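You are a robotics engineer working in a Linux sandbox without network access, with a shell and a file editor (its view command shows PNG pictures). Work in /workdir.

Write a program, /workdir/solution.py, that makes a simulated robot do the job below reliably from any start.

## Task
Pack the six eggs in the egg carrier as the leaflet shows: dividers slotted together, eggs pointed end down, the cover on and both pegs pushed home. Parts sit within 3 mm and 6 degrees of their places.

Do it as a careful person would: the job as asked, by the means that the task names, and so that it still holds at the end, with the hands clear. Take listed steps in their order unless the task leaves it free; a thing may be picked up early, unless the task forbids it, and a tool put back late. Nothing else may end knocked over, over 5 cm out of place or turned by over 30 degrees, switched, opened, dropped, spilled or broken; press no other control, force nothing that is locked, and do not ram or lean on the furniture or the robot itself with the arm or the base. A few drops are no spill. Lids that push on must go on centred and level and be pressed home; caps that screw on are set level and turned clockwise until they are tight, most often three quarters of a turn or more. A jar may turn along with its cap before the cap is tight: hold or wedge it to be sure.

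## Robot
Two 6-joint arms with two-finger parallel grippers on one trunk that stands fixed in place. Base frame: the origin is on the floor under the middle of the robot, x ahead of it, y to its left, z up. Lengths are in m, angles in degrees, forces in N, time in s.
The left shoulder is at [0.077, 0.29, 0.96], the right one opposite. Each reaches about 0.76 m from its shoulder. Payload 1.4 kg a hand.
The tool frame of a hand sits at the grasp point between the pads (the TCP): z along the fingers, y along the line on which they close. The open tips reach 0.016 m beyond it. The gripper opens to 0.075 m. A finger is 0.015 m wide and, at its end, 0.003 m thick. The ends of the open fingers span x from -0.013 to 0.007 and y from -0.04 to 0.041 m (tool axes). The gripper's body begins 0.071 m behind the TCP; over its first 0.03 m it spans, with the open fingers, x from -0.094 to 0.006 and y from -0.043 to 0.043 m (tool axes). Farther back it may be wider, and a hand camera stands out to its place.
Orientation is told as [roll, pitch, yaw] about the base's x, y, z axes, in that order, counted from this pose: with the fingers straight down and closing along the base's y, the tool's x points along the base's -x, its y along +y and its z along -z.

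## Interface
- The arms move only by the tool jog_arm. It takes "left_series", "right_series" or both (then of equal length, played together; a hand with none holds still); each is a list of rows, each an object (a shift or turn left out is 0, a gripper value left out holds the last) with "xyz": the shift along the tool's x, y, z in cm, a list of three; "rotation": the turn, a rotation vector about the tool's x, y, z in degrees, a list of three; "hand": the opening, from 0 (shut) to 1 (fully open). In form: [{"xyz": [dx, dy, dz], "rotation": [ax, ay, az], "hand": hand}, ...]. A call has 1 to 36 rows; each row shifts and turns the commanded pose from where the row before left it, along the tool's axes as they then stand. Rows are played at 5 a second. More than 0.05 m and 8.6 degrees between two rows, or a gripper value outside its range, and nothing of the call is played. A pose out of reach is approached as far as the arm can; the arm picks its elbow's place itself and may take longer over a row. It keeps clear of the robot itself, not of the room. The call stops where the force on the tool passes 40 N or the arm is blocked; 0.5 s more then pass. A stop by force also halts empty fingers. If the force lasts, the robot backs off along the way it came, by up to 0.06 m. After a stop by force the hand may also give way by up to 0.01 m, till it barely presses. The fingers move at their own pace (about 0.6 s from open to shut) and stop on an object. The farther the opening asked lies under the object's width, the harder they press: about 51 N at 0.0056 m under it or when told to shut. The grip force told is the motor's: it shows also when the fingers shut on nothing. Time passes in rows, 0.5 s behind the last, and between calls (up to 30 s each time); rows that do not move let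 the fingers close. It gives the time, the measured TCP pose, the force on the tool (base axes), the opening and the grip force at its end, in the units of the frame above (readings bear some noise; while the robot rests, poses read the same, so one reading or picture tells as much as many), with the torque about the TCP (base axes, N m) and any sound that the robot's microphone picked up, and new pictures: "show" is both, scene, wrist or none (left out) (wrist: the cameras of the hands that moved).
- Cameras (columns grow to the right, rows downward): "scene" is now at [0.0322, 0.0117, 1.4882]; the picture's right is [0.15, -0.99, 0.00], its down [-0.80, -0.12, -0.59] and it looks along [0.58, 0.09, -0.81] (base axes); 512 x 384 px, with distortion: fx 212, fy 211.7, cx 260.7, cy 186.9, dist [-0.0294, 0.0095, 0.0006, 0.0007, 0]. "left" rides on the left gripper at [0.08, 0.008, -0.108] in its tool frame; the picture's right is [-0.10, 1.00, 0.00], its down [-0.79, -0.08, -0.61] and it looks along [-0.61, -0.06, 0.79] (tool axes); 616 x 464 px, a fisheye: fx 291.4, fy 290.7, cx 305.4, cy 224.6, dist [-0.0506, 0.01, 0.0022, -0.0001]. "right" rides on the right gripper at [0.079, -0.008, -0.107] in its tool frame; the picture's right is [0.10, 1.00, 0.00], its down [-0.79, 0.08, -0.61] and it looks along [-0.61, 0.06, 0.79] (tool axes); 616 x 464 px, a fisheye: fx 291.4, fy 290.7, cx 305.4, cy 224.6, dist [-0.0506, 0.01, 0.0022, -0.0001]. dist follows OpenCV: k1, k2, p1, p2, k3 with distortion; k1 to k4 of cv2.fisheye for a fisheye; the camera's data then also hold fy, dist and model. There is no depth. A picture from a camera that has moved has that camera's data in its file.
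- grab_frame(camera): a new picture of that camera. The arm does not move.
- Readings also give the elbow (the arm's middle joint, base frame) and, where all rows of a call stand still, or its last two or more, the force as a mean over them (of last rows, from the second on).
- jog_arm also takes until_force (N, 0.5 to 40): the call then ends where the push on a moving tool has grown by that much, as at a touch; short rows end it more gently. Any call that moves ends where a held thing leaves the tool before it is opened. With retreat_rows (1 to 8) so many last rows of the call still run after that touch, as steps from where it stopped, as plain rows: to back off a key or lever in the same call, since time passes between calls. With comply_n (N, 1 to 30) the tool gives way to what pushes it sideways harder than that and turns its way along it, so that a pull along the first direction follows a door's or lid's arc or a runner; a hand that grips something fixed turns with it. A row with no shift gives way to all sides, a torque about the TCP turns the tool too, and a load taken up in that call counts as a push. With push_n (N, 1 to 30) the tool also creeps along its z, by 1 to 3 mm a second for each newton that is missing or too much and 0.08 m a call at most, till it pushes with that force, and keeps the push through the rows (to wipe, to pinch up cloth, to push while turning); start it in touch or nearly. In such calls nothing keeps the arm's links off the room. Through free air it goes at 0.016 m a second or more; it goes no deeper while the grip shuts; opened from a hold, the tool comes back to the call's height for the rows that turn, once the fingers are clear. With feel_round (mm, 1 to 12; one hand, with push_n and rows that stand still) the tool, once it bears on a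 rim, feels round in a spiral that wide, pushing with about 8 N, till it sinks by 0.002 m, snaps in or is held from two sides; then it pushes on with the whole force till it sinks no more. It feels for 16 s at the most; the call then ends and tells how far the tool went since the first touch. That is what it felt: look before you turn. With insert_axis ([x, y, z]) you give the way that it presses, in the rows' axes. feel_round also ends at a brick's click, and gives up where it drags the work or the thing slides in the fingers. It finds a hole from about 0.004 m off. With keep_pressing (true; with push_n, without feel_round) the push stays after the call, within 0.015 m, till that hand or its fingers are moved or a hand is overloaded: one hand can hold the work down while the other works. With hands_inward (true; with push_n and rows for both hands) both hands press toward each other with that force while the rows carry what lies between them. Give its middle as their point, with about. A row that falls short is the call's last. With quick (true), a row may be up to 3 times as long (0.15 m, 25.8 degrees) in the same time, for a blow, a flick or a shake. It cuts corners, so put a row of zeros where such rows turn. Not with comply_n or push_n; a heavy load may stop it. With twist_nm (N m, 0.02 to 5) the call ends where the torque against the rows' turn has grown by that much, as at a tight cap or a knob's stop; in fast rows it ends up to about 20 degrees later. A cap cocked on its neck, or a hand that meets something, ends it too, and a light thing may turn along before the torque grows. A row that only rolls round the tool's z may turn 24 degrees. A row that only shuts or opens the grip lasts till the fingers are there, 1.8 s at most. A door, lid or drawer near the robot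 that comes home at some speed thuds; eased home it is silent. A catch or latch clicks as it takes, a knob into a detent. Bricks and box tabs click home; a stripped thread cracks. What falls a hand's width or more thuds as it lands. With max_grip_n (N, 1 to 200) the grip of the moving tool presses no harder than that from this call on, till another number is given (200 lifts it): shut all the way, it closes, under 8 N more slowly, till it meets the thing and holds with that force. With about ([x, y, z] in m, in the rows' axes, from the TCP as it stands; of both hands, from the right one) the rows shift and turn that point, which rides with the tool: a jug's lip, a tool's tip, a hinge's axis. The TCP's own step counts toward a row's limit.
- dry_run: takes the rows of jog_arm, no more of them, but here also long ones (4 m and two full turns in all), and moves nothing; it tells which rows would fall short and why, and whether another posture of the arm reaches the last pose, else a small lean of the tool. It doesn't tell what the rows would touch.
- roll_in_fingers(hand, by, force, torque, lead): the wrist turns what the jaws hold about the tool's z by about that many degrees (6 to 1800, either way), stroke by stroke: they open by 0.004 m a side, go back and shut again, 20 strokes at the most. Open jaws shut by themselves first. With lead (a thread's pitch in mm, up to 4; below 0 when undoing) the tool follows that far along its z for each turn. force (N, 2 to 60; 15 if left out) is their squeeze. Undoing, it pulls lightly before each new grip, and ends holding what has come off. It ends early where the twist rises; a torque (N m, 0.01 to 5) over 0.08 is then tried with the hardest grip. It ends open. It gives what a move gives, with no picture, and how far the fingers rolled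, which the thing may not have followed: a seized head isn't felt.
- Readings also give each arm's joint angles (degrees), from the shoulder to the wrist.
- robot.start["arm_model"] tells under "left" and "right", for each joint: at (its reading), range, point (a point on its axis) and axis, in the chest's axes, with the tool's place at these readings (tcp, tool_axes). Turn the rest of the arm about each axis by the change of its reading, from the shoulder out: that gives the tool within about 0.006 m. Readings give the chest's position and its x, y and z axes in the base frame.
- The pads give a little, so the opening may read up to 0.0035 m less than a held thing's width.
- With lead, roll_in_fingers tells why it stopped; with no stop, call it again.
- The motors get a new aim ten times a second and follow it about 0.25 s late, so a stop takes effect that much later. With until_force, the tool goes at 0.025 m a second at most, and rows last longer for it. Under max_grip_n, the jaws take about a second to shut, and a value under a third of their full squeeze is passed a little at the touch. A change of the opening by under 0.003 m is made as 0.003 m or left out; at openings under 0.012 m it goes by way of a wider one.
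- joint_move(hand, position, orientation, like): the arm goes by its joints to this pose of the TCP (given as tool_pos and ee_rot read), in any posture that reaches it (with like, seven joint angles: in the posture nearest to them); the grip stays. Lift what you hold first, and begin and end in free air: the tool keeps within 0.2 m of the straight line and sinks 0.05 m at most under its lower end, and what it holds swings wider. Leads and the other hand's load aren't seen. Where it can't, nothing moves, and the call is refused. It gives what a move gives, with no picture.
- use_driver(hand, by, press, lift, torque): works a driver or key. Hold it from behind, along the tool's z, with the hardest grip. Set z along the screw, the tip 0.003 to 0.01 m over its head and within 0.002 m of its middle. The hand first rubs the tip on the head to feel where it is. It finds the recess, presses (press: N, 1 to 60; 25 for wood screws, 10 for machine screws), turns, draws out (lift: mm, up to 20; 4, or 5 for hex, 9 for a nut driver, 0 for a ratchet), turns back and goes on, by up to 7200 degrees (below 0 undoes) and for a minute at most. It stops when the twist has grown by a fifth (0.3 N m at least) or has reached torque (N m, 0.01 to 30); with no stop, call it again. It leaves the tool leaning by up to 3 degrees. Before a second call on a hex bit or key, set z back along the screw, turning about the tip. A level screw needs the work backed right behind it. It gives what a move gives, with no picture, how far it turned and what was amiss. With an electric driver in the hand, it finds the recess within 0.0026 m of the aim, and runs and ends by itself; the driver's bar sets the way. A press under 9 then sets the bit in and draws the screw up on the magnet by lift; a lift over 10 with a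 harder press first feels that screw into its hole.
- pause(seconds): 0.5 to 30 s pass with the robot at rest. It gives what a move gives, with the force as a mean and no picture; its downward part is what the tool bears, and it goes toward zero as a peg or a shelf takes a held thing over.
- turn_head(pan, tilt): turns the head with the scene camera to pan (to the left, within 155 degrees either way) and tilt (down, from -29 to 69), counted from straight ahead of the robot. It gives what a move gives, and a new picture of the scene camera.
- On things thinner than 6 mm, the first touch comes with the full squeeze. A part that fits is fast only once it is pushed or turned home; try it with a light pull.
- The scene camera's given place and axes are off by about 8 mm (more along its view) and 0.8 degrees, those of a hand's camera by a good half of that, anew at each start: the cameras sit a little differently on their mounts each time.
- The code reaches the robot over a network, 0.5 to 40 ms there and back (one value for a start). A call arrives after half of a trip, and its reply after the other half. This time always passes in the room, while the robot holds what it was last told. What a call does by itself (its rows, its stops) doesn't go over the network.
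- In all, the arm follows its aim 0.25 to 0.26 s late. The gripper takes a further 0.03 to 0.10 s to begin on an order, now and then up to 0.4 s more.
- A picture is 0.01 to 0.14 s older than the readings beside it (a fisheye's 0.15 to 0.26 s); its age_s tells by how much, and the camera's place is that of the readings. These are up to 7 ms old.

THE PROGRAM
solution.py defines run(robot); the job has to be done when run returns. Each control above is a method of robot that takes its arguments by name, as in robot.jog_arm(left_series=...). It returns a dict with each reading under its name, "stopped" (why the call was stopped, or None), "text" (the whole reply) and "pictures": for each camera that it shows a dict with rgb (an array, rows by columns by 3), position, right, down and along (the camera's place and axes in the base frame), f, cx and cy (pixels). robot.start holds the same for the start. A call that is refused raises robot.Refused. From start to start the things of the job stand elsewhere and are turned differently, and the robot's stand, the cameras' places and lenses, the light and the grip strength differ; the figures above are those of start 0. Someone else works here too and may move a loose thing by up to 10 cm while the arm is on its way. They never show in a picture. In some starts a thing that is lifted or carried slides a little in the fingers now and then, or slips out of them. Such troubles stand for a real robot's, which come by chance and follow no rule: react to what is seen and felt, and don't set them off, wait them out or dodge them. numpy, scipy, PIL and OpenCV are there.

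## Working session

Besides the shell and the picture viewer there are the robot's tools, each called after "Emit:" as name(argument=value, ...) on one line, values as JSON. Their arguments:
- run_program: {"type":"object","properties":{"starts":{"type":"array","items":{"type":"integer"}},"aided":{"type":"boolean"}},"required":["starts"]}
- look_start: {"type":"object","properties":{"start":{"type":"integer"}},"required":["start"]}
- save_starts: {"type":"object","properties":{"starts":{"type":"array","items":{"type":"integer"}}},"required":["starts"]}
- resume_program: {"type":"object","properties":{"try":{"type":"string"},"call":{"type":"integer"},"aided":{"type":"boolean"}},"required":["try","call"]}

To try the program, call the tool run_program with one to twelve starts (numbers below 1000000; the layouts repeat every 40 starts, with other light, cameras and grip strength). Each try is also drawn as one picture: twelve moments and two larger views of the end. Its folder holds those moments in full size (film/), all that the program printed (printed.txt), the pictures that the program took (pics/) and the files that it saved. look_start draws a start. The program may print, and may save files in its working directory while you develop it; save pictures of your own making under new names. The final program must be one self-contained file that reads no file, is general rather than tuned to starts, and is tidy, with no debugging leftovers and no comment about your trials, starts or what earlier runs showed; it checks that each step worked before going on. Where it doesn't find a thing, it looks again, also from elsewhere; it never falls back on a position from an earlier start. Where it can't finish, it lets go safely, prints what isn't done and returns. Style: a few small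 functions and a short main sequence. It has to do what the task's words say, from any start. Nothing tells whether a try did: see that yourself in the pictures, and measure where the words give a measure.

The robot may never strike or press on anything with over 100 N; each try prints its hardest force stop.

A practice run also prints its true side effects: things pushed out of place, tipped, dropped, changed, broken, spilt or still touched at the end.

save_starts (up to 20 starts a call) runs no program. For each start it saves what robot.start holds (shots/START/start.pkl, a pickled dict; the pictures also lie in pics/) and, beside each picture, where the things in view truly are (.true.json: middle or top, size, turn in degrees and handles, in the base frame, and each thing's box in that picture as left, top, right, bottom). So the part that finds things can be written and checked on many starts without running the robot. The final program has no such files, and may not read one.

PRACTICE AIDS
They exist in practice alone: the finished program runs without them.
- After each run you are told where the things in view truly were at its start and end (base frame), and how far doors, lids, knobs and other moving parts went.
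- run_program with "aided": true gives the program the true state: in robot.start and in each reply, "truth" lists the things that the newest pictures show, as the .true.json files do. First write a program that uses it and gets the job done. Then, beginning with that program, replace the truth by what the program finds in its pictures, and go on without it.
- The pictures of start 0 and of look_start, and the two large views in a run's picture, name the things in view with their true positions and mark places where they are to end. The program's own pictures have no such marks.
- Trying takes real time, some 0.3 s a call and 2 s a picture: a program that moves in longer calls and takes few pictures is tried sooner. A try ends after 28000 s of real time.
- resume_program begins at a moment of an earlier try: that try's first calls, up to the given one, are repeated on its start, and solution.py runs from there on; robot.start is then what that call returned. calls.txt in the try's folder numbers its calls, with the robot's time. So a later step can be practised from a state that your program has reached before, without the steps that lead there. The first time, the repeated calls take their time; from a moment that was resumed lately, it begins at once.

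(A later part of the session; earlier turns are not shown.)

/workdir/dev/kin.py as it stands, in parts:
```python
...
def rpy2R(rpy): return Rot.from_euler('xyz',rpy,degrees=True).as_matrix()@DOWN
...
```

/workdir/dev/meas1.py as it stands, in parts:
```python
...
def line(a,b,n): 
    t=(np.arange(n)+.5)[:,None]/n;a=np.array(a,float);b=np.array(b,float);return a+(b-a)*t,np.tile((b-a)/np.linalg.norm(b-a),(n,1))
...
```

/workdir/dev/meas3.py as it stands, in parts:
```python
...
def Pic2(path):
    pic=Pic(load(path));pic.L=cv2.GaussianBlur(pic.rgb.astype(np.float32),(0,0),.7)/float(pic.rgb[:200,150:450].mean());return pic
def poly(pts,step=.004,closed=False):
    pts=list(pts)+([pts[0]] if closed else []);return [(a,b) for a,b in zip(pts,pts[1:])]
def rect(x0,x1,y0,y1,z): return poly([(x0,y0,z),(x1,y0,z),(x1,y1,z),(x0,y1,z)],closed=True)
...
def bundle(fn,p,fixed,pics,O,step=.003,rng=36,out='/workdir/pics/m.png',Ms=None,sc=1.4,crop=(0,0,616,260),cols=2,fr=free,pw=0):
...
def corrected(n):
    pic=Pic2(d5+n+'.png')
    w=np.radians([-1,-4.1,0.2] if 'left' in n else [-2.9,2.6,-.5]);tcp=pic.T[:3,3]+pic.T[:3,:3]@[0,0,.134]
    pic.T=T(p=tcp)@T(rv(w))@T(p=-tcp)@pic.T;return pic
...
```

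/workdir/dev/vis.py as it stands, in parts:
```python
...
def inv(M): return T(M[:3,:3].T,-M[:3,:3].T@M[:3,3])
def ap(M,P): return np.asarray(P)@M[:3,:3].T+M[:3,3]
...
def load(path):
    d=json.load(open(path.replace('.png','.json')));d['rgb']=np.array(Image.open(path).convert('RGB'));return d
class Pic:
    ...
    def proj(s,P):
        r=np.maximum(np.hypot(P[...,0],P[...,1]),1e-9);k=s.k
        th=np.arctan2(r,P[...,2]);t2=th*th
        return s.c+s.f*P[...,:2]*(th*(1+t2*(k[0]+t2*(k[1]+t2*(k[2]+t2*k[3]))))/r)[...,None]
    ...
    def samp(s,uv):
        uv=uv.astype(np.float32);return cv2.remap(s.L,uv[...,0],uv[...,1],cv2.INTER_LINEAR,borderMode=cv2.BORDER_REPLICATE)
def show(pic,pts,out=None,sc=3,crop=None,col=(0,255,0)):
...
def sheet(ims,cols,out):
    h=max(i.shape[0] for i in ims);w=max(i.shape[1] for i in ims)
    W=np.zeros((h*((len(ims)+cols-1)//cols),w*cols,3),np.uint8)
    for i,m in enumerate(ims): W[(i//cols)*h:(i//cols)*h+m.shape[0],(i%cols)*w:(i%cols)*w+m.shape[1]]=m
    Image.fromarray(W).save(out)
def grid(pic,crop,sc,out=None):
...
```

View /workdir/pics/m.png

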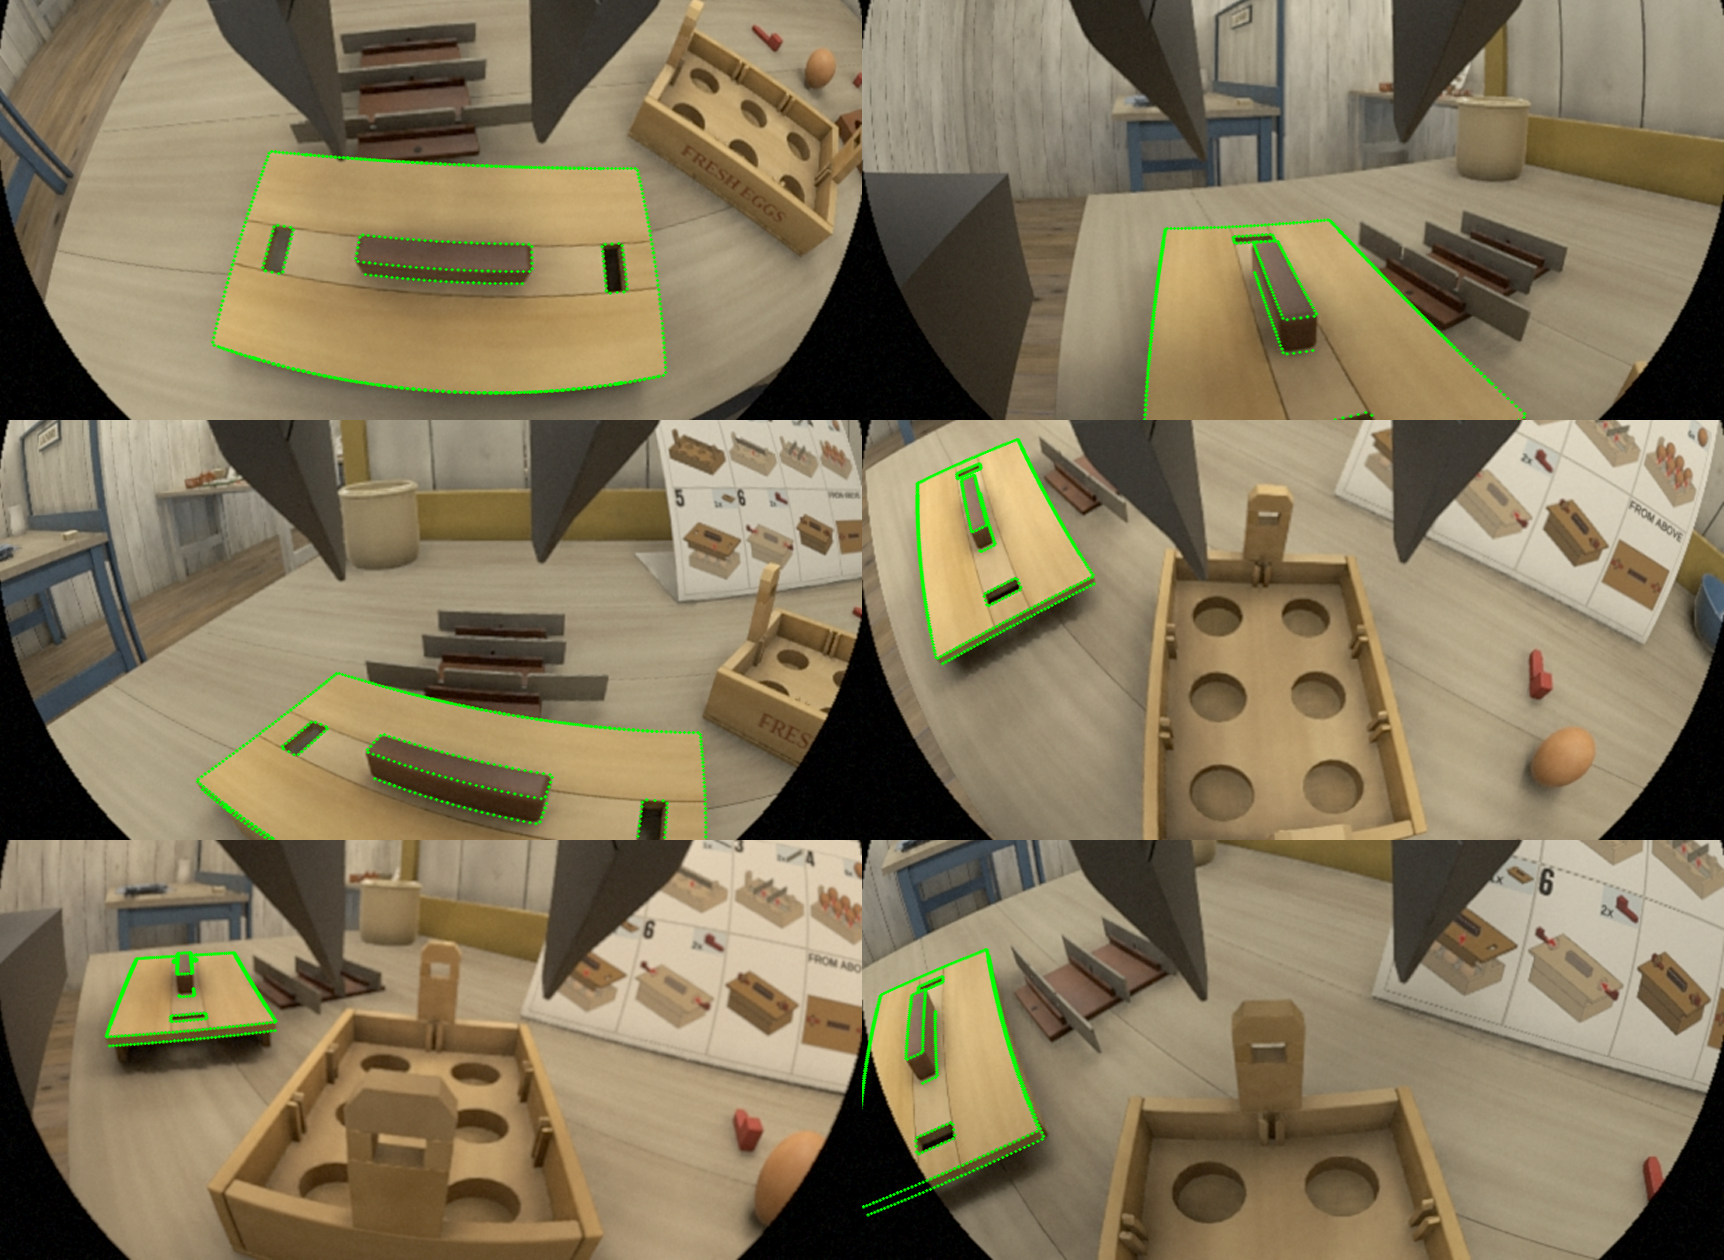

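View /workdir/pics/m2.png

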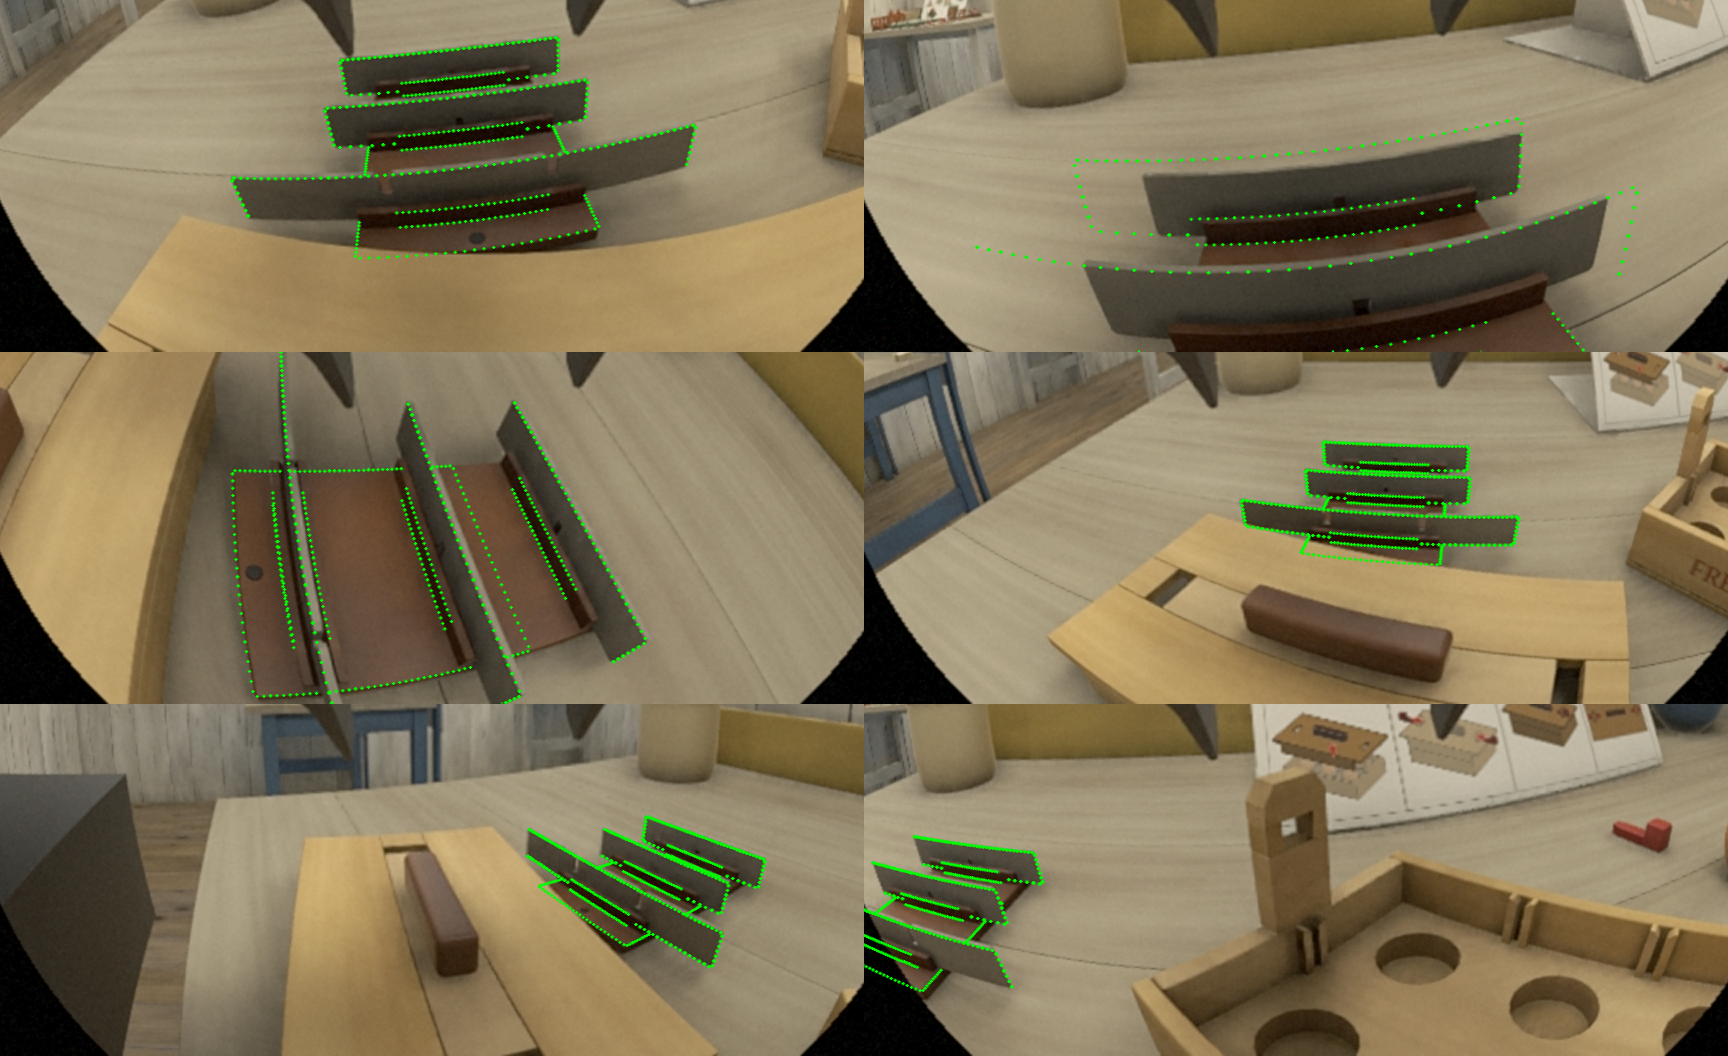

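```bash
cd /workdir
cd dev; cat > meas4.py <<'E'
from meas3 import *
from kin import rpy2R
st,LOG=pickle.load(open('/workdir/runs/006_start27/log.pkl','rb'))
def mk(d,s):
    pic=Pic(d['pictures'][s]);pic.L=cv2.GaussianBlur(pic.rgb.astype(np.float32),(0,0),.7)/float(pic.rgb[:200,150:450].mean())
    pic.X=inv(T(rpy2R(d[s+'_ee_rot']),d[s+'_tool_pos']))@pic.T;pic.w=d[s+'_width'];return pic
if __name__=='__main__':
    XR=mk(LOG[-1-0][4] if 0 else [l for l in LOG if l[0]=='hand' and l[1]=='right'][0][4],'right').X
    pic=Pic(load(d5+'085_right.png'))
    def tri(obs):
        f=lambda p:np.concatenate([pic.proj(ap(inv(XR),[p[0],s*(p[1]+w/2)+p[3],p[2]]))-uv for s,w,uv in obs])
        r=least_squares(f,[0,0,-.03,0],x_scale=.01);print((r.x*1000).round(1),r.fun.round(1))
    tri([(-1,.075,(224,186)),(1,.075,(377,199)),(-1,.038,(260,189)),(1,.038,(342,196))])
    tri([(-1,.075,(112,318)),(1,.075,(473,321)),(-1,.038,(158,333)),(1,.038,(430,326))])
    tri([(-1,.075,(135,272)),(-1,.038,(176,287)),(-1,0,(228,300)),(1,0,(372,308))])
    tri([(-1,.075,(200,216)),(-1,.038,(240,219)),(-1,0,(287,222)),(1,0,(316,225)),(1,.038,(361,228))])
    tri([(-1,.075,(215,322)),(-1,.038,(250,325)),(1,.075,(367,340)),(1,.038,(334,338))])
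    tri([(1,.075,(426,325)),(1,.038,(377,327)),(-1,.075,(162,318)),(-1,.038,(216,323))])
    for s in('left','right'):
        Xs=np.array([mk(pickle.load(open(f'/workdir/shots/{i}/start.pkl','rb')),s).X for i in range(40)]);print(Xs.mean(0),Xs.std(0))
    print([[round(pickle.load(open(f'/workdir/shots/{i}/start.pkl','rb'))['pictures'][s][k],1) for k in('f','cx','cy')] for i in range(4) for s in('left','right','scene')])
    ims=[grid(mk(l[4],l[1]),(100,170,500,360),2.2) for l in LOG if l[0]=='hand' and l[4][l[1]+'_width'] in(0,0.075) or l[0]=='hand' and abs(l[4][l[1]+'_width']-.038)<.003]
    sheet(ims,2,'/workdir/pics/m.png');print([l[4][l[1]+'_width'] for l in LOG if l[0]=='hand'])
E
python3 meas4.py
```

```text
[ 4.9  1.5 16.3 -2. ] [-0.   0.6  0.  -0.  -0.  -0.1  0.  -0.5]
[  5.6  23.5 -64.5  -1.8] [  1.7  -7.5   1.1  10.7   2.6 -11.9   1.1  10.3]
[  2.4  24.4 -48.2  -1.1] [-2.   8.9  0.5  1.1  0.3 -5.1  0.  -4.3]
[  6.8   6.1 -11.8  -1.7] [-0.7 -0.2  1.1 -0.  -0.4  0.4  0.2 -0.3 -0.2  0.1]
[-52.2   3.1 -28.6  -1.5] [-0.1  3.5 -0.8  4.6  0.3 -5.1 -0.3 -3.2]
[  2.2   6.5 -59.3  -2.1] [ 0.5  3.5 -0.2  3.6  1.2 -5.1 -0.  -1.7]
[[-0.0977 -0.787  -0.6092  0.0799]
 [ 0.9952 -0.0772 -0.0599  0.0079]
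 [ 0.0002 -0.6121  0.7907 -0.1078]
 [ 0.      0.      0.      1.    ]] [[0.0011 0.0007 0.0008 0.0007]
 [0.0001 0.0011 0.0008 0.0006]
 [0.0008 0.0008 0.0006 0.0004]
 [0.     0.     0.     0.    ]]
[[ 0.0975 -0.7872 -0.609   0.08  ]
 [ 0.9952  0.0771  0.0596 -0.0078]
 [ 0.     -0.6119  0.7909 -0.107 ]
 [ 0.      0.      0.      1.    ]] [[0.0011 0.0007 0.001  0.0006]
 [0.0001 0.0011 0.0009 0.0006]
 [0.001  0.001  0.0008 0.0003]
 [0.     0.     0.     0.    ]]
[[291.4, 305.4, 224.6], [291.4, 305.4, 224.6], [212.0, 260.7, 186.9], [291.4, 305.4, 224.6], [291.4, 305.4, 224.6], [225.5, 260.7, 186.9], [291.4, 305.4, 224.6], [291.4, 305.4, 224.6], [206.7, 260.7, 186.9], [291.4, 305.4, 224.6], [291.4, 305.4, 224.6], [230.4, 260.7, 186.9]]
[0.0, 0.0189, 0.0369, 0.0561, 0.075, 0.0, 0.0189, 0.0369, 0.0561, 0.075]
```

```bash
cd /workdir/dev; cat > meas5.py <<'E'
from meas4 import *
XN={s:T(Rot.from_matrix([[-g*.0976,-.7871,-.6091],[.9952,-g*.0772,-g*.0598],[0,-.612,.7908]]).as_matrix(),(.08,g*.0079,-.1074)) for s,g in(('left',1),('right',-1))}
X6=np.array([np.r_[m.X[:3,3]] for m in [mk(l[4],l[1]) for l in LOG if l[0] in('view',) and l[1]=='left']]);print(X6.mean(0),X6.std(0))
ZA=np.array([.0145,.002,-.011,-.028,-.044]);ZC=np.array([.0145,.005,-.005,-.015,-.025])
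p0=np.r_[[.006]*5,[.003,.004,.006,.0145,.023],[-.01,-.016,-.028,-.04,-.05],[0,0,0,0,0],.006,.016]
def fm(p,w,side):
    P=[];D=[];N=[]
    for s in(1,-1):
        A=np.c_[p[0:5],s*(w/2+p[5:10]),ZA];C=np.c_[p[10:15],s*(w/2+p[15:20]),ZC]
        for L,sg in((A,1),(C,-1)):
            if sg<0 and w<.035:continue
            for a,b in zip(L,L[1:]):
                q,d=line(a,b,8);P.append(q);D.append(d);N.append(np.tile([0,s*sg,0],(8,1)))
        q,d=line((p[20],s*(w/2+.0008),p[21]),(p[20],s*(w/2+.0022),p[21]),3);P.append(q);D.append(d);N.append(np.tile([0,0,1.],(3,1)))
    return np.concatenate(P),np.concatenate(D),np.concatenate(N)
def pmatch(pic,M,P,D,N,W):
    uv=pic.proj(ap(M,P));t=pic.proj(ap(M,P+1e-4*D))-uv;t/=np.linalg.norm(t,axis=1)[:,None];n=np.c_[-t[:,1],t[:,0]]
    n*=np.sign(((pic.proj(ap(M,P+1e-4*N))-uv)*n).sum(1))[:,None]
    s=np.arange(-W-1,W+1.01,.5);pr=pic.samp(uv[:,None]+s[None,:,None]*n[:,None]).mean(2)
    g=pr[:,2:]-pr[:,:-2];rel=g/(pr[:,2:]+pr[:,:-2]);s=s[1:-1]
    pk=(g[:,1:-1]>=g[:,2:])&(g[:,1:-1]>g[:,:-2]);sc=np.where(pk,rel[:,1:-1]*np.exp(-.5*(s[1:-1]/W)**2),0);i=sc.argmax(1)+1;r=np.arange(len(P))
    a,b,c=g[r,i-1],g[r,i],g[r,i+1];off=s[i]+.25*(a-c)/np.minimum(a-2*b+c,-1e-6)
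    return uv+off[:,None]*n,n,sc.max(1)>.04
groups=[]
for s in('left','right'):groups.append((s,[mk(l[4],s) for l in LOG if l[0]=='hand' and l[1]==s]))
g=[Pic2(d5+n+'.png') for n in('085_right','087_right','089_right')]
for a,w in zip(g,(.075,0,.038)):a.w=w
groups.append(('right',g))
for i in range(40):
    d=pickle.load(open(f'/workdir/shots/{i}/start.pkl','rb'))
    for s in('left','right'):groups.append((s,[mk(d,s)]))
p=p0.copy();Y=np.zeros((len(groups),6));sig=np.r_[[.003]*3,[.006]*3]
def camM(s,y):return inv(T(p=y[:3])@XN[s]@T(rv(y[3:])))
for it,W in enumerate((20,14,10,7,5,4,3,3,2,2,2)):
    H=np.diag(1/np.r_[[.004]*22]**2);b=-H@(p-p0);blocks=[];allr=[]
    for gi,(s,pics) in enumerate(groups):
        obs=[]
        for pic in pics:
            P,D,N=fm(p,pic.w,s);q,n,ok=pmatch(pic,camM(s,Y[gi]),P,D,N,W);obs.append((pic,q,n,ok))
        f=lambda p,y:np.concatenate([((pic.proj(ap(camM(s,y),fm(p,pic.w,s)[0]))-q)*n).sum(1)[ok] for pic,q,n,ok in obs])
        r=f(p,Y[gi]);Jy=np.array([(f(p,Y[gi]+1e-5*e)-r)/1e-5 for e in np.eye(6)]).T
        Jp=np.array([(f(p+1e-5*e,Y[gi])-r)/1e-5 for e in np.eye(22)]).T*(it>1)
        w=1/(1+(r/(W/4))**2)/(W/2)**2*(4 if len(pics)>1 else 1);allr.append(r)
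        Hy=Jy.T@(w[:,None]*Jy)+np.diag(1/sig**2);by=-Jy.T@(w*r)-Y[gi]/sig**2;Hpy=Jp.T@(w[:,None]*Jy);Hi=np.linalg.inv(Hy)
        H+=Jp.T@(w[:,None]*Jp)-Hpy@Hi@Hpy.T;b+=-Jp.T@(w*r)-Hpy@Hi@by;blocks.append((Hi,by,Hpy))
    dp=np.linalg.solve(H,b);p+=dp
    for gi,(Hi,by,Hpy) in enumerate(blocks):Y[gi]+=Hi@(by-Hpy.T@dp)
    print(W,np.median(np.abs(np.concatenate(allr))))
print((p*1000).round(1))
print('mean',Y[3::2].mean(0)*1000,Y[4::2].mean(0)*1000,'std',Y.std(0)*1000);print(Y[:3]*1000,Y[3+54:3+56]*1000)
ims=[]
for gi,k in((0,0),(0,2),(0,4),(1,4),(2,1),(5,0)):
    s,pics=groups[gi];pic=pics[k];ims.append(show(pic,pic.proj(ap(camM(s,Y[gi]),fm(p,pic.w,s)[0])),sc=2.2,crop=(110,165,500,345)))
sheet(ims,2,'/workdir/pics/m.png')
E
time python3 meas5.py
```

```text
[ 0.0798  0.0084 -0.1079] [0.0006 0.0003 0.0002]
20 4.887012667953955
14 1.8412624448537938
10 1.3694110959768337
7 0.4627620540559387
5 0.25510022044181146
4 0.18933451175691088
3 0.16504405438901049
3 0.14533794671296466
2 0.1417430341243911
2 0.1250910311937249
2 0.11953767389058895
[  6.8   6.8   6.6   7.9   7.5   2.5   4.7   7.2  12.8  20.   -7.3 -15.4 -24.2 -32.6 -41.9   0.2   0.1   0.5   1.    1.6   7.1  14.7]
mean [-0.4219 -0.1503  0.6147  0.0089  2.0953  0.9461] [-0.0633  1.3137  0.481   0.2025  0.4026  0.0798] std [4.3229 2.333  4.6758 3.3741 2.7814 4.1824]
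[[ 3.2833 -0.219  -2.7248  7.23   -4.384  -3.1928]
 [-0.5863  1.9933 -0.7924 -3.5057  0.943  11.2159]
 [ 0.2904  2.3291  0.1843  2.5656  1.5057 -2.2972]] [[ 3.8243 -0.592  -2.2945  2.2032 -1.7223 -3.7441]
 [-0.509   1.413  -0.7397 -3.5581  4.2506  8.5048]]
real	0m13.139s
user	0m12.718s
sys	0m0.615s
```

View /workdir/pics/m.png

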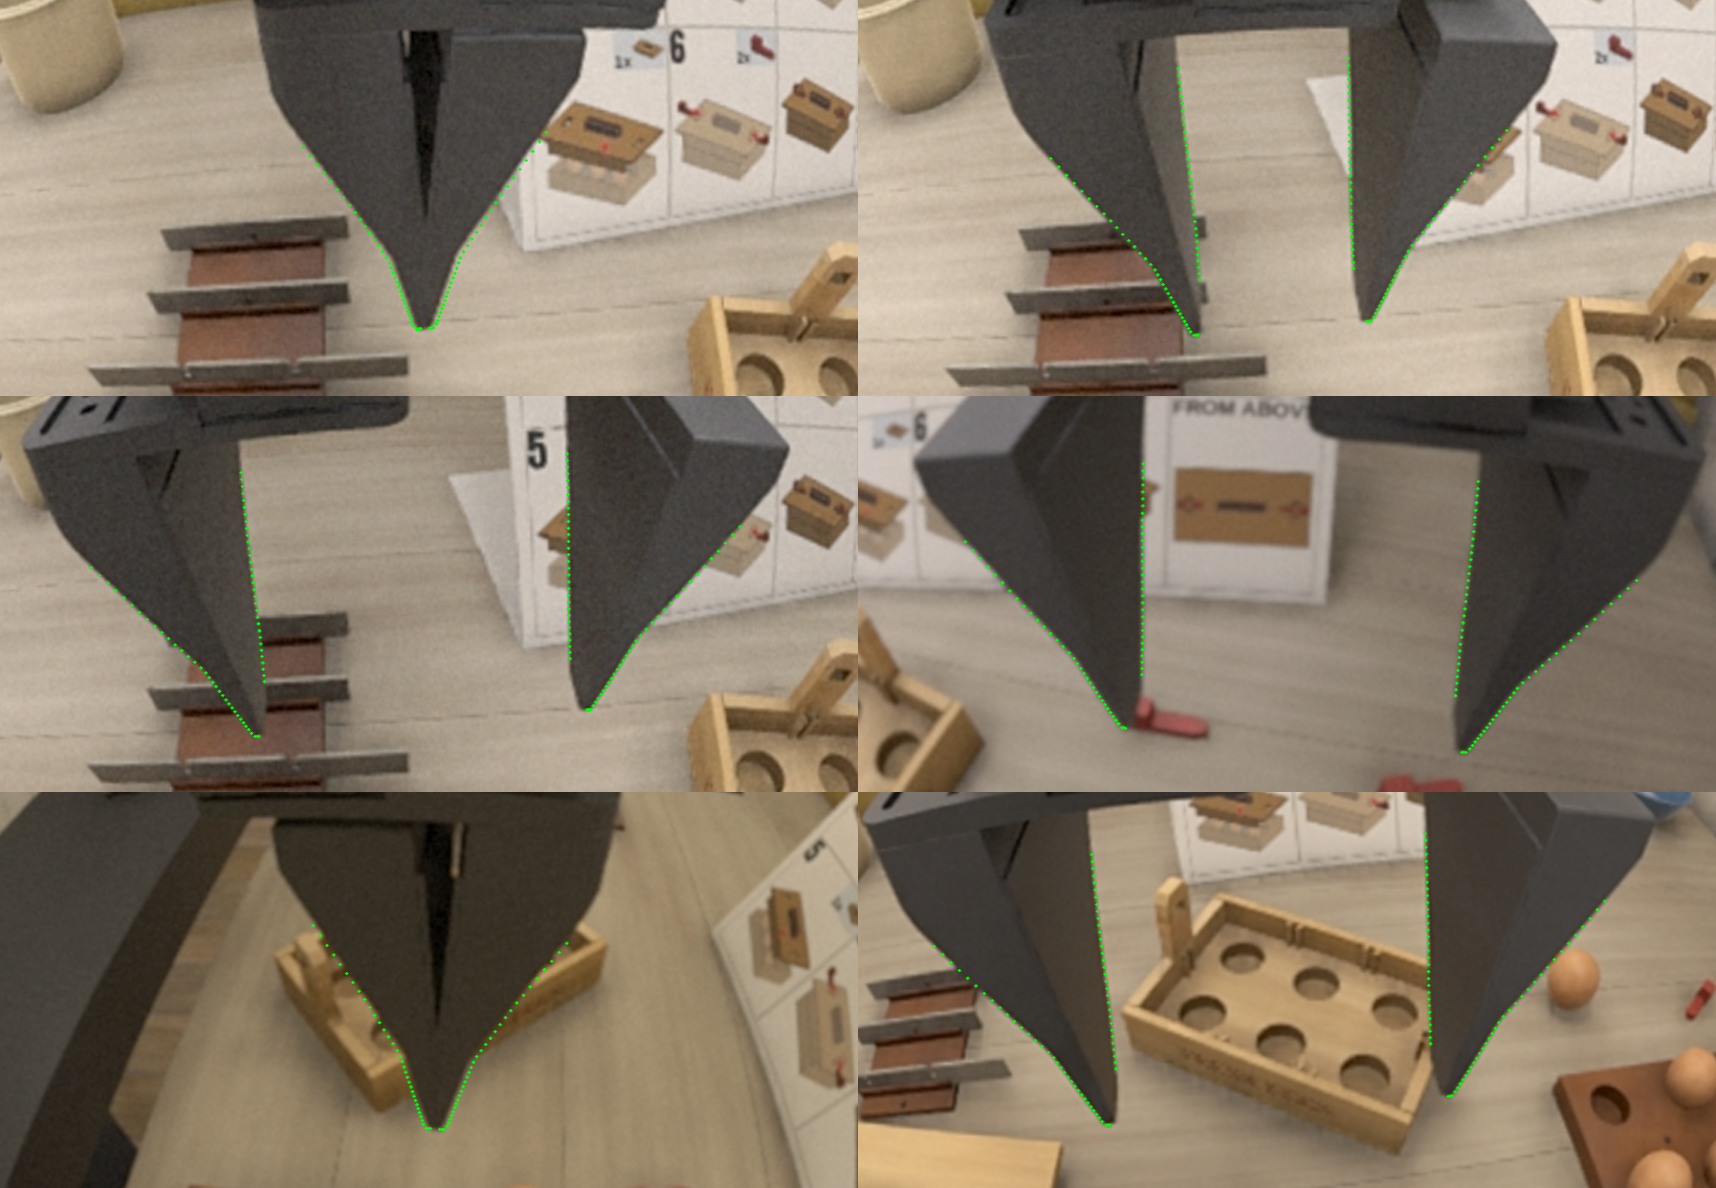

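```bash
cd /workdir/dev; sed -i "s/^p=p0.copy();/groups=[(s,[a for a in g if a.w>.01]) for s,g in groups]\np=p0.copy();/; s/sig=np.r_\[\[.003\]\*3,\[.006\]\*3\]/sig=np.r_[.004,.0025,.004,[.007]*3]/; s/enumerate((20,14,10,7,5,4,3,3,2,2,2))/enumerate((24,20,14,14,10,7,5,4,3,3,2,2,2,2,2))/; s/((0,0),(0,2),(0,4),(1,4),(2,1),(5,0))/((0,0),(0,2))/" meas5.py; python3 meas5.py | tail -9
cat > meas6.py <<'E'
from meas3 import *
def peg(g):
    a=-.025;b=.025;h=a+g.hl
    B=[((a,-g.hw,0),(h,g.hw,g.ht)),((h,-g.sw,0),(b-g.tl,g.sw,g.st)),((h,-g.tw,0),(b,g.tw,g.tt))]
    E=rect(a,h,-g.hw,g.hw,g.ht)+rect(a,h,-g.hw,g.hw,0)+[((x,y,0),(x,y,g.ht)) for x in(a,h) for y in(-g.hw,g.hw)]
    for z,zt in((0,0),(g.st,g.tt)):E+=poly([(h,-g.sw,z),(b-g.tl,-g.sw,z),(b,-g.tw,zt),(b,g.tw,zt),(b-g.tl,g.sw,z),(h,g.sw,z)])
    return E,B
import meas3
class W:pass
pics=[corrected(n) for n in['012_right','016_right','020_right','023_right']]
Oa=T(Rz(103),(.411,-.219,.74));Ob=T(Rz(-166),(.505,-.024,.74))
for sgn in (0,180):
  for pic,O in zip(pics,(Oa,Oa,Ob,Ob)):
    print(sgn,pic.proj(ap(inv(pic.T)@O@T(Rz(sgn)),[[.02,0,0]])))
for pic,O in zip(pics,(Oa,Oa,Ob,Ob)):
    pic.T=inv(O@T(Rz(180)))@pic.T
    L=pic.L;red=cv2.GaussianBlur((pic.rgb[...,0].astype(np.float32)-1.2*pic.rgb[...,1])/60,(0,0),.7);pic.L=np.dstack([red,red*0,L[...,0]*.3])
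bundle(peg,dict(hl=.016,hw=.007,ht=.02,sw=.006,st=.008,tl=.007,tw=.0035,tt=.007),[],pics,np.eye(4),step=.0015,sc=5,crop=None,pw=20)
pic=corrected('004_right');C=pic.T
e=pic.rgb.astype(float);m=cv2.GaussianBlur((e[...,0]-1.3*e[...,1]),(0,0),1)>5
n,lab=cv2.connectedComponents(m.astype(np.uint8));m=lab==lab[90,312]
cs=cv2.findContours(m.astype(np.uint8),0,1)[0][0][:,0].astype(float)
def egg(x,t,a):
    z=.028*(1-np.cos(t));r=.0215*np.sin(t)**x[4]*(1-x[3]*np.cos(t));r*=.0215/r.max()
    return np.stack([r[:,None]*np.cos(a),r[:,None]*np.sin(a),z[:,None]+0*a],-1).reshape(-1,3)+x[:3]
t=np.linspace(0.01,np.pi-.01,90);a=np.linspace(0,2*np.pi,90)
def f(x):
    uv=pic.proj(ap(inv(C),egg(x,t,a))).astype(np.float32);h=cv2.convexHull(uv)
    return np.array([cv2.pointPolygonTest(h,tuple(c),True) for c in cs])
r=least_squares(f,[.419,-.053,.74,.1,1],diff_step=1e-3,x_scale=[.01,.01,.01,.1,.1],loss='soft_l1');print(r.x,np.abs(r.fun).mean())
P=egg(r.x,t,a[:1])-r.x[:3];print((P[::5,[2,0]]*1000).round(1).tolist())
E
python3 meas6.py
```

```text
2 0.10101294890045061
2 0.10117546468972383
2 0.10073103010653497
[  5.9   5.8   5.9   6.    6.    3.1   5.4   7.6  14.7  21.4  -7.1 -15.4 -24.6 -33.6 -42.7   0.3   0.2   0.6   1.3   1.9   6.2  15.6]
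mean [-0.4537  0.0528  0.028  -0.2331  0.9718 -0.1609] [-0.1541  1.0585  0.0034 -0.0266  2.0723  0.8068] std [4.4625 2.2442 4.7014 3.4717 3.1153 4.5145]
[[ 3.704  -0.1495 -3.1392  4.1578 -4.605  -4.9827]
 [-0.2427  1.6353 -1.2835 -6.2198  2.9762 11.8902]
 [ 0.4463  2.0682 -0.5244  1.6518  2.9603 -2.0039]] [[ 3.8217 -0.4389 -2.9206  2.3542 -2.6717 -5.1564]
 [-0.5017  1.1763 -1.3246 -4.3754  5.7242  9.9648]]
0 [[346.6533  53.7265]]
0 [[336.1339  88.0734]]
0 [[353.3521  24.2168]]
0 [[304.4988   2.213 ]]
180 [[263.4452  45.8582]]
180 [[264.9466  82.2069]]
180 [[284.1943  59.7344]]
180 [[292.2097  69.8165]]Traceback (most recent call last):
  File "/workdir/dev/meas6.py", line 18, in <module>
    bundle(peg,dict(hl=.016,hw=.007,ht=.02,sw=.006,st=.008,tl=.007,tw=.0035,tt=.007),[],pics,np.eye(4),step=.0015,sc=5,crop=None,pw=20)
    ~~~~~~^^^^^^^^^^^^^^^^^^^^^^^^^^^^^^^^^^^^^^^^^^^^^^^^^^^^^^^^^^^^^^^^^^^^^^^^^^^^^^^^^^^^^^^^^^^^^^^^^^^^^^^^^^^^^^^^^^^^^^^^^^^^^
  File "/workdir/dev/meas3.py", line 29, in bundle
    r=[init(pic) for pic in pics];Ms=[a[1] for a in r];print([round(float(a[0]),2) for a in r])
       ~~~~^^^^^
  File "/workdir/dev/meas3.py", line 26, in init
    return max((ref(pic,m) for s,m in coarse(pic,M,P[v],D[v],rng)[:5]),key=lambda a:a[0])
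                                      ~~~~~~^^^^^^^^^^^^^^^^^^^^^
  File "/workdir/dev/meas2.py", line 16, in coarse
    S=np.exp(-.5*(dts(pic)/2.5)**2);S=np.pad(S,((0,0),(r,r),(r,r)));res=[]
                  ~~~^^^^^
  File "/workdir/dev/meas2.py", line 6, in dts
    gx=cv2.Sobel(pic.L,cv2.CV_32F,1,0)/8;gy=cv2.Sobel(pic.L,cv2.CV_32F,0,1)/8
       ~~~~~~~~~^^^^^^^^^^^^^^^^^^^^^^
cv2.error: OpenCV(4.12.0) /io/opencv/modules/imgproc/src/filter.simd.hpp:3096: error: (-213:The function/feature is not implemented) Unsupported combination of buffer format (=22), and destination format (=21) in function 'getLinearColumnFilter'
```

View /workdir/pics/m.png

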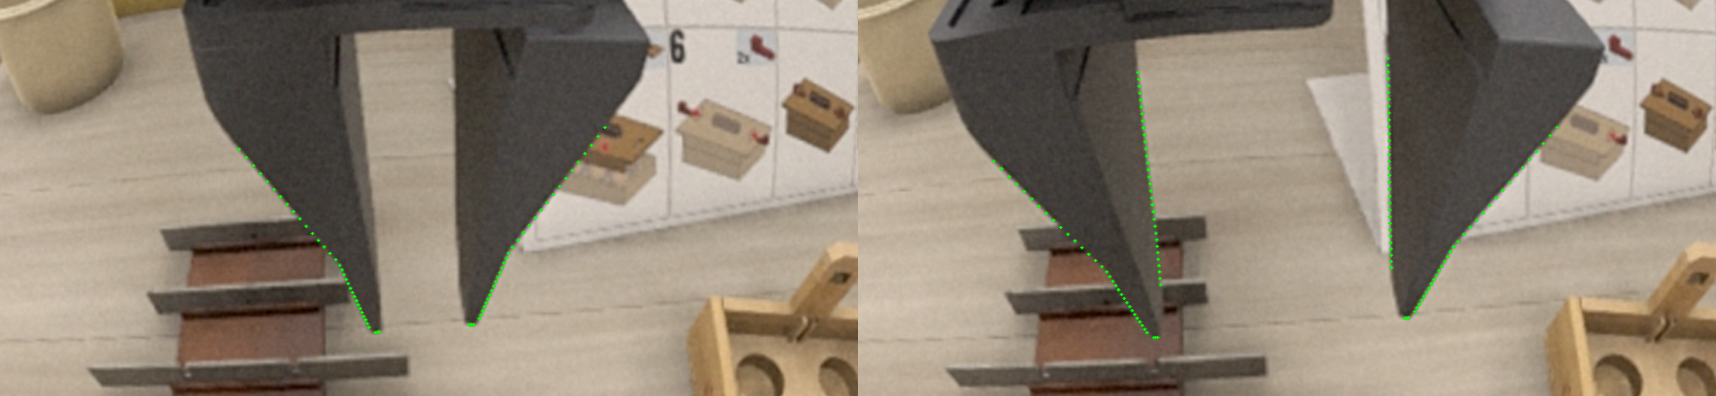

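```bash
cd /workdir
cd dev; sed -i 's/pic.L=np.dstack(\[red,red\*0,L\[...,0\]\*.3\])/pic.L=np.dstack([red,red*0,L[...,0]*.3]).astype(np.float32)/' meas6.py; python3 meas6.py | tail -7
```

```text
180 [[292.2097  69.8165]]
[0.66, 0.67, 0.58, 0.62]
{'hl': 16.2, 'hw': 6.4, 'ht': 18.1, 'sw': 6.0, 'st': 6.6, 'tl': 7.1, 'tw': 3.4, 'tt': 6.6} 0.22650875483942295
[0.82, 0.79, 0.66, 0.73]
{'hl': 16.3, 'hw': 6.4, 'ht': 18.1, 'sw': 6.0, 'st': 6.7, 'tl': 7.1, 'tw': 3.4, 'tt': 6.6} 0.21007984302290794
[ 0.4214 -0.047   0.7506  0.0809  0.872 ] 0.5287371845235528
[[0.0, 0.4], [0.5, 4.5], [1.8, 8.0], [3.9, 11.1], [6.8, 13.9], [10.3, 16.3], [14.4, 18.3], [18.8, 19.8], [23.6, 20.9], [28.5, 21.4], [33.4, 21.4], [38.1, 20.7], [42.5, 19.5], [46.4, 17.6], [49.8, 15.1], [52.6, 12.1], [54.5, 8.5], [55.7, 4.4]]
```

View /workdir/pics/m.png

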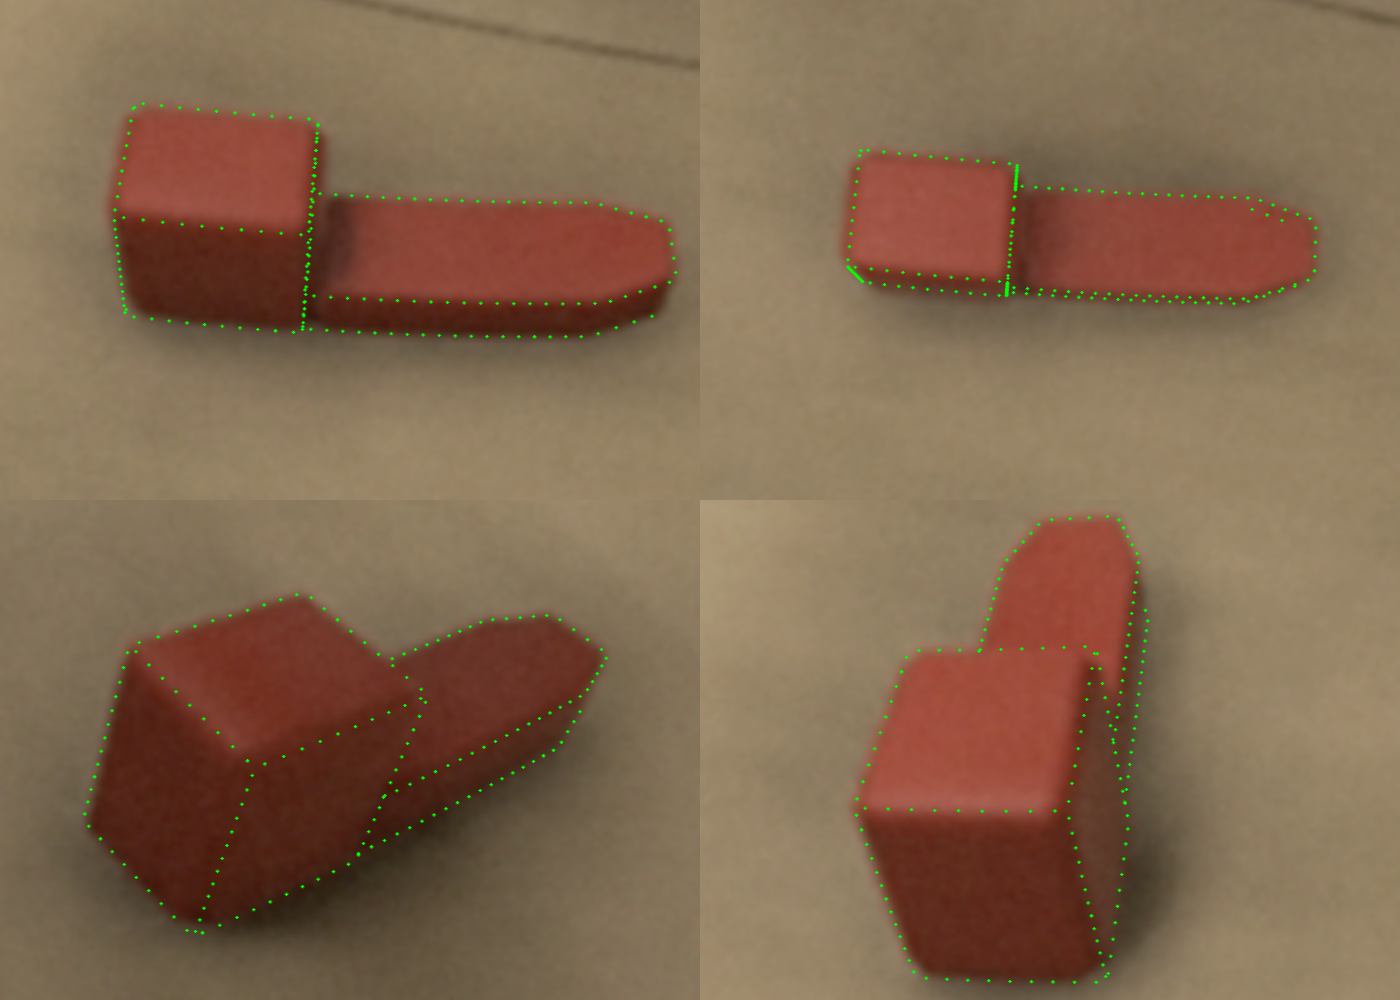

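```bash
cd /workdir
cd dev; cat > rect.py <<'E'
from vis import *
import pickle,sys
def rect(d,res=.004):
    p=Pic(d);xs=np.arange(1.0,.05,-res);ys=np.arange(.95,-.85,-res)
    G=np.stack([*np.meshgrid(xs,ys,indexing='ij'),np.full((len(xs),len(ys)),.74)],-1);C=ap(inv(p.T),G)
    uv=cv2.projectPoints(C.reshape(-1,3),np.zeros(3),np.zeros(3),np.array([[p.f[0],0,p.c[0]],[0,p.f[1],p.c[1]],[0,0,1]]),p.k)[0].reshape(len(xs),len(ys),2).astype(np.float32)
    im=cv2.remap(p.rgb,uv[...,0],uv[...,1],cv2.INTER_LINEAR)
    for x in np.arange(.2,1,.2):
        for y in np.arange(-.8,.9,.2):cv2.drawMarker(im,(int((.95-y)/res),int((1-x)/res)),(0,255,255) if abs(y)>.01 else (255,0,0),0,5,1)
    return im
ims=[]
for s in [0,1,3,11,14,16,19,21,27,30,34,38,5,7,9,13]:
    im=rect(pickle.load(open(f'/workdir/shots/{s}/start.pkl','rb'))['pictures']['scene']);cv2.putText(im,str(s),(3,14),0,.5,(255,255,0));ims.append(im)
sheet(ims,4,'/workdir/pics/m.png')
E
python3 rect.py
```

```text
(no output)
```

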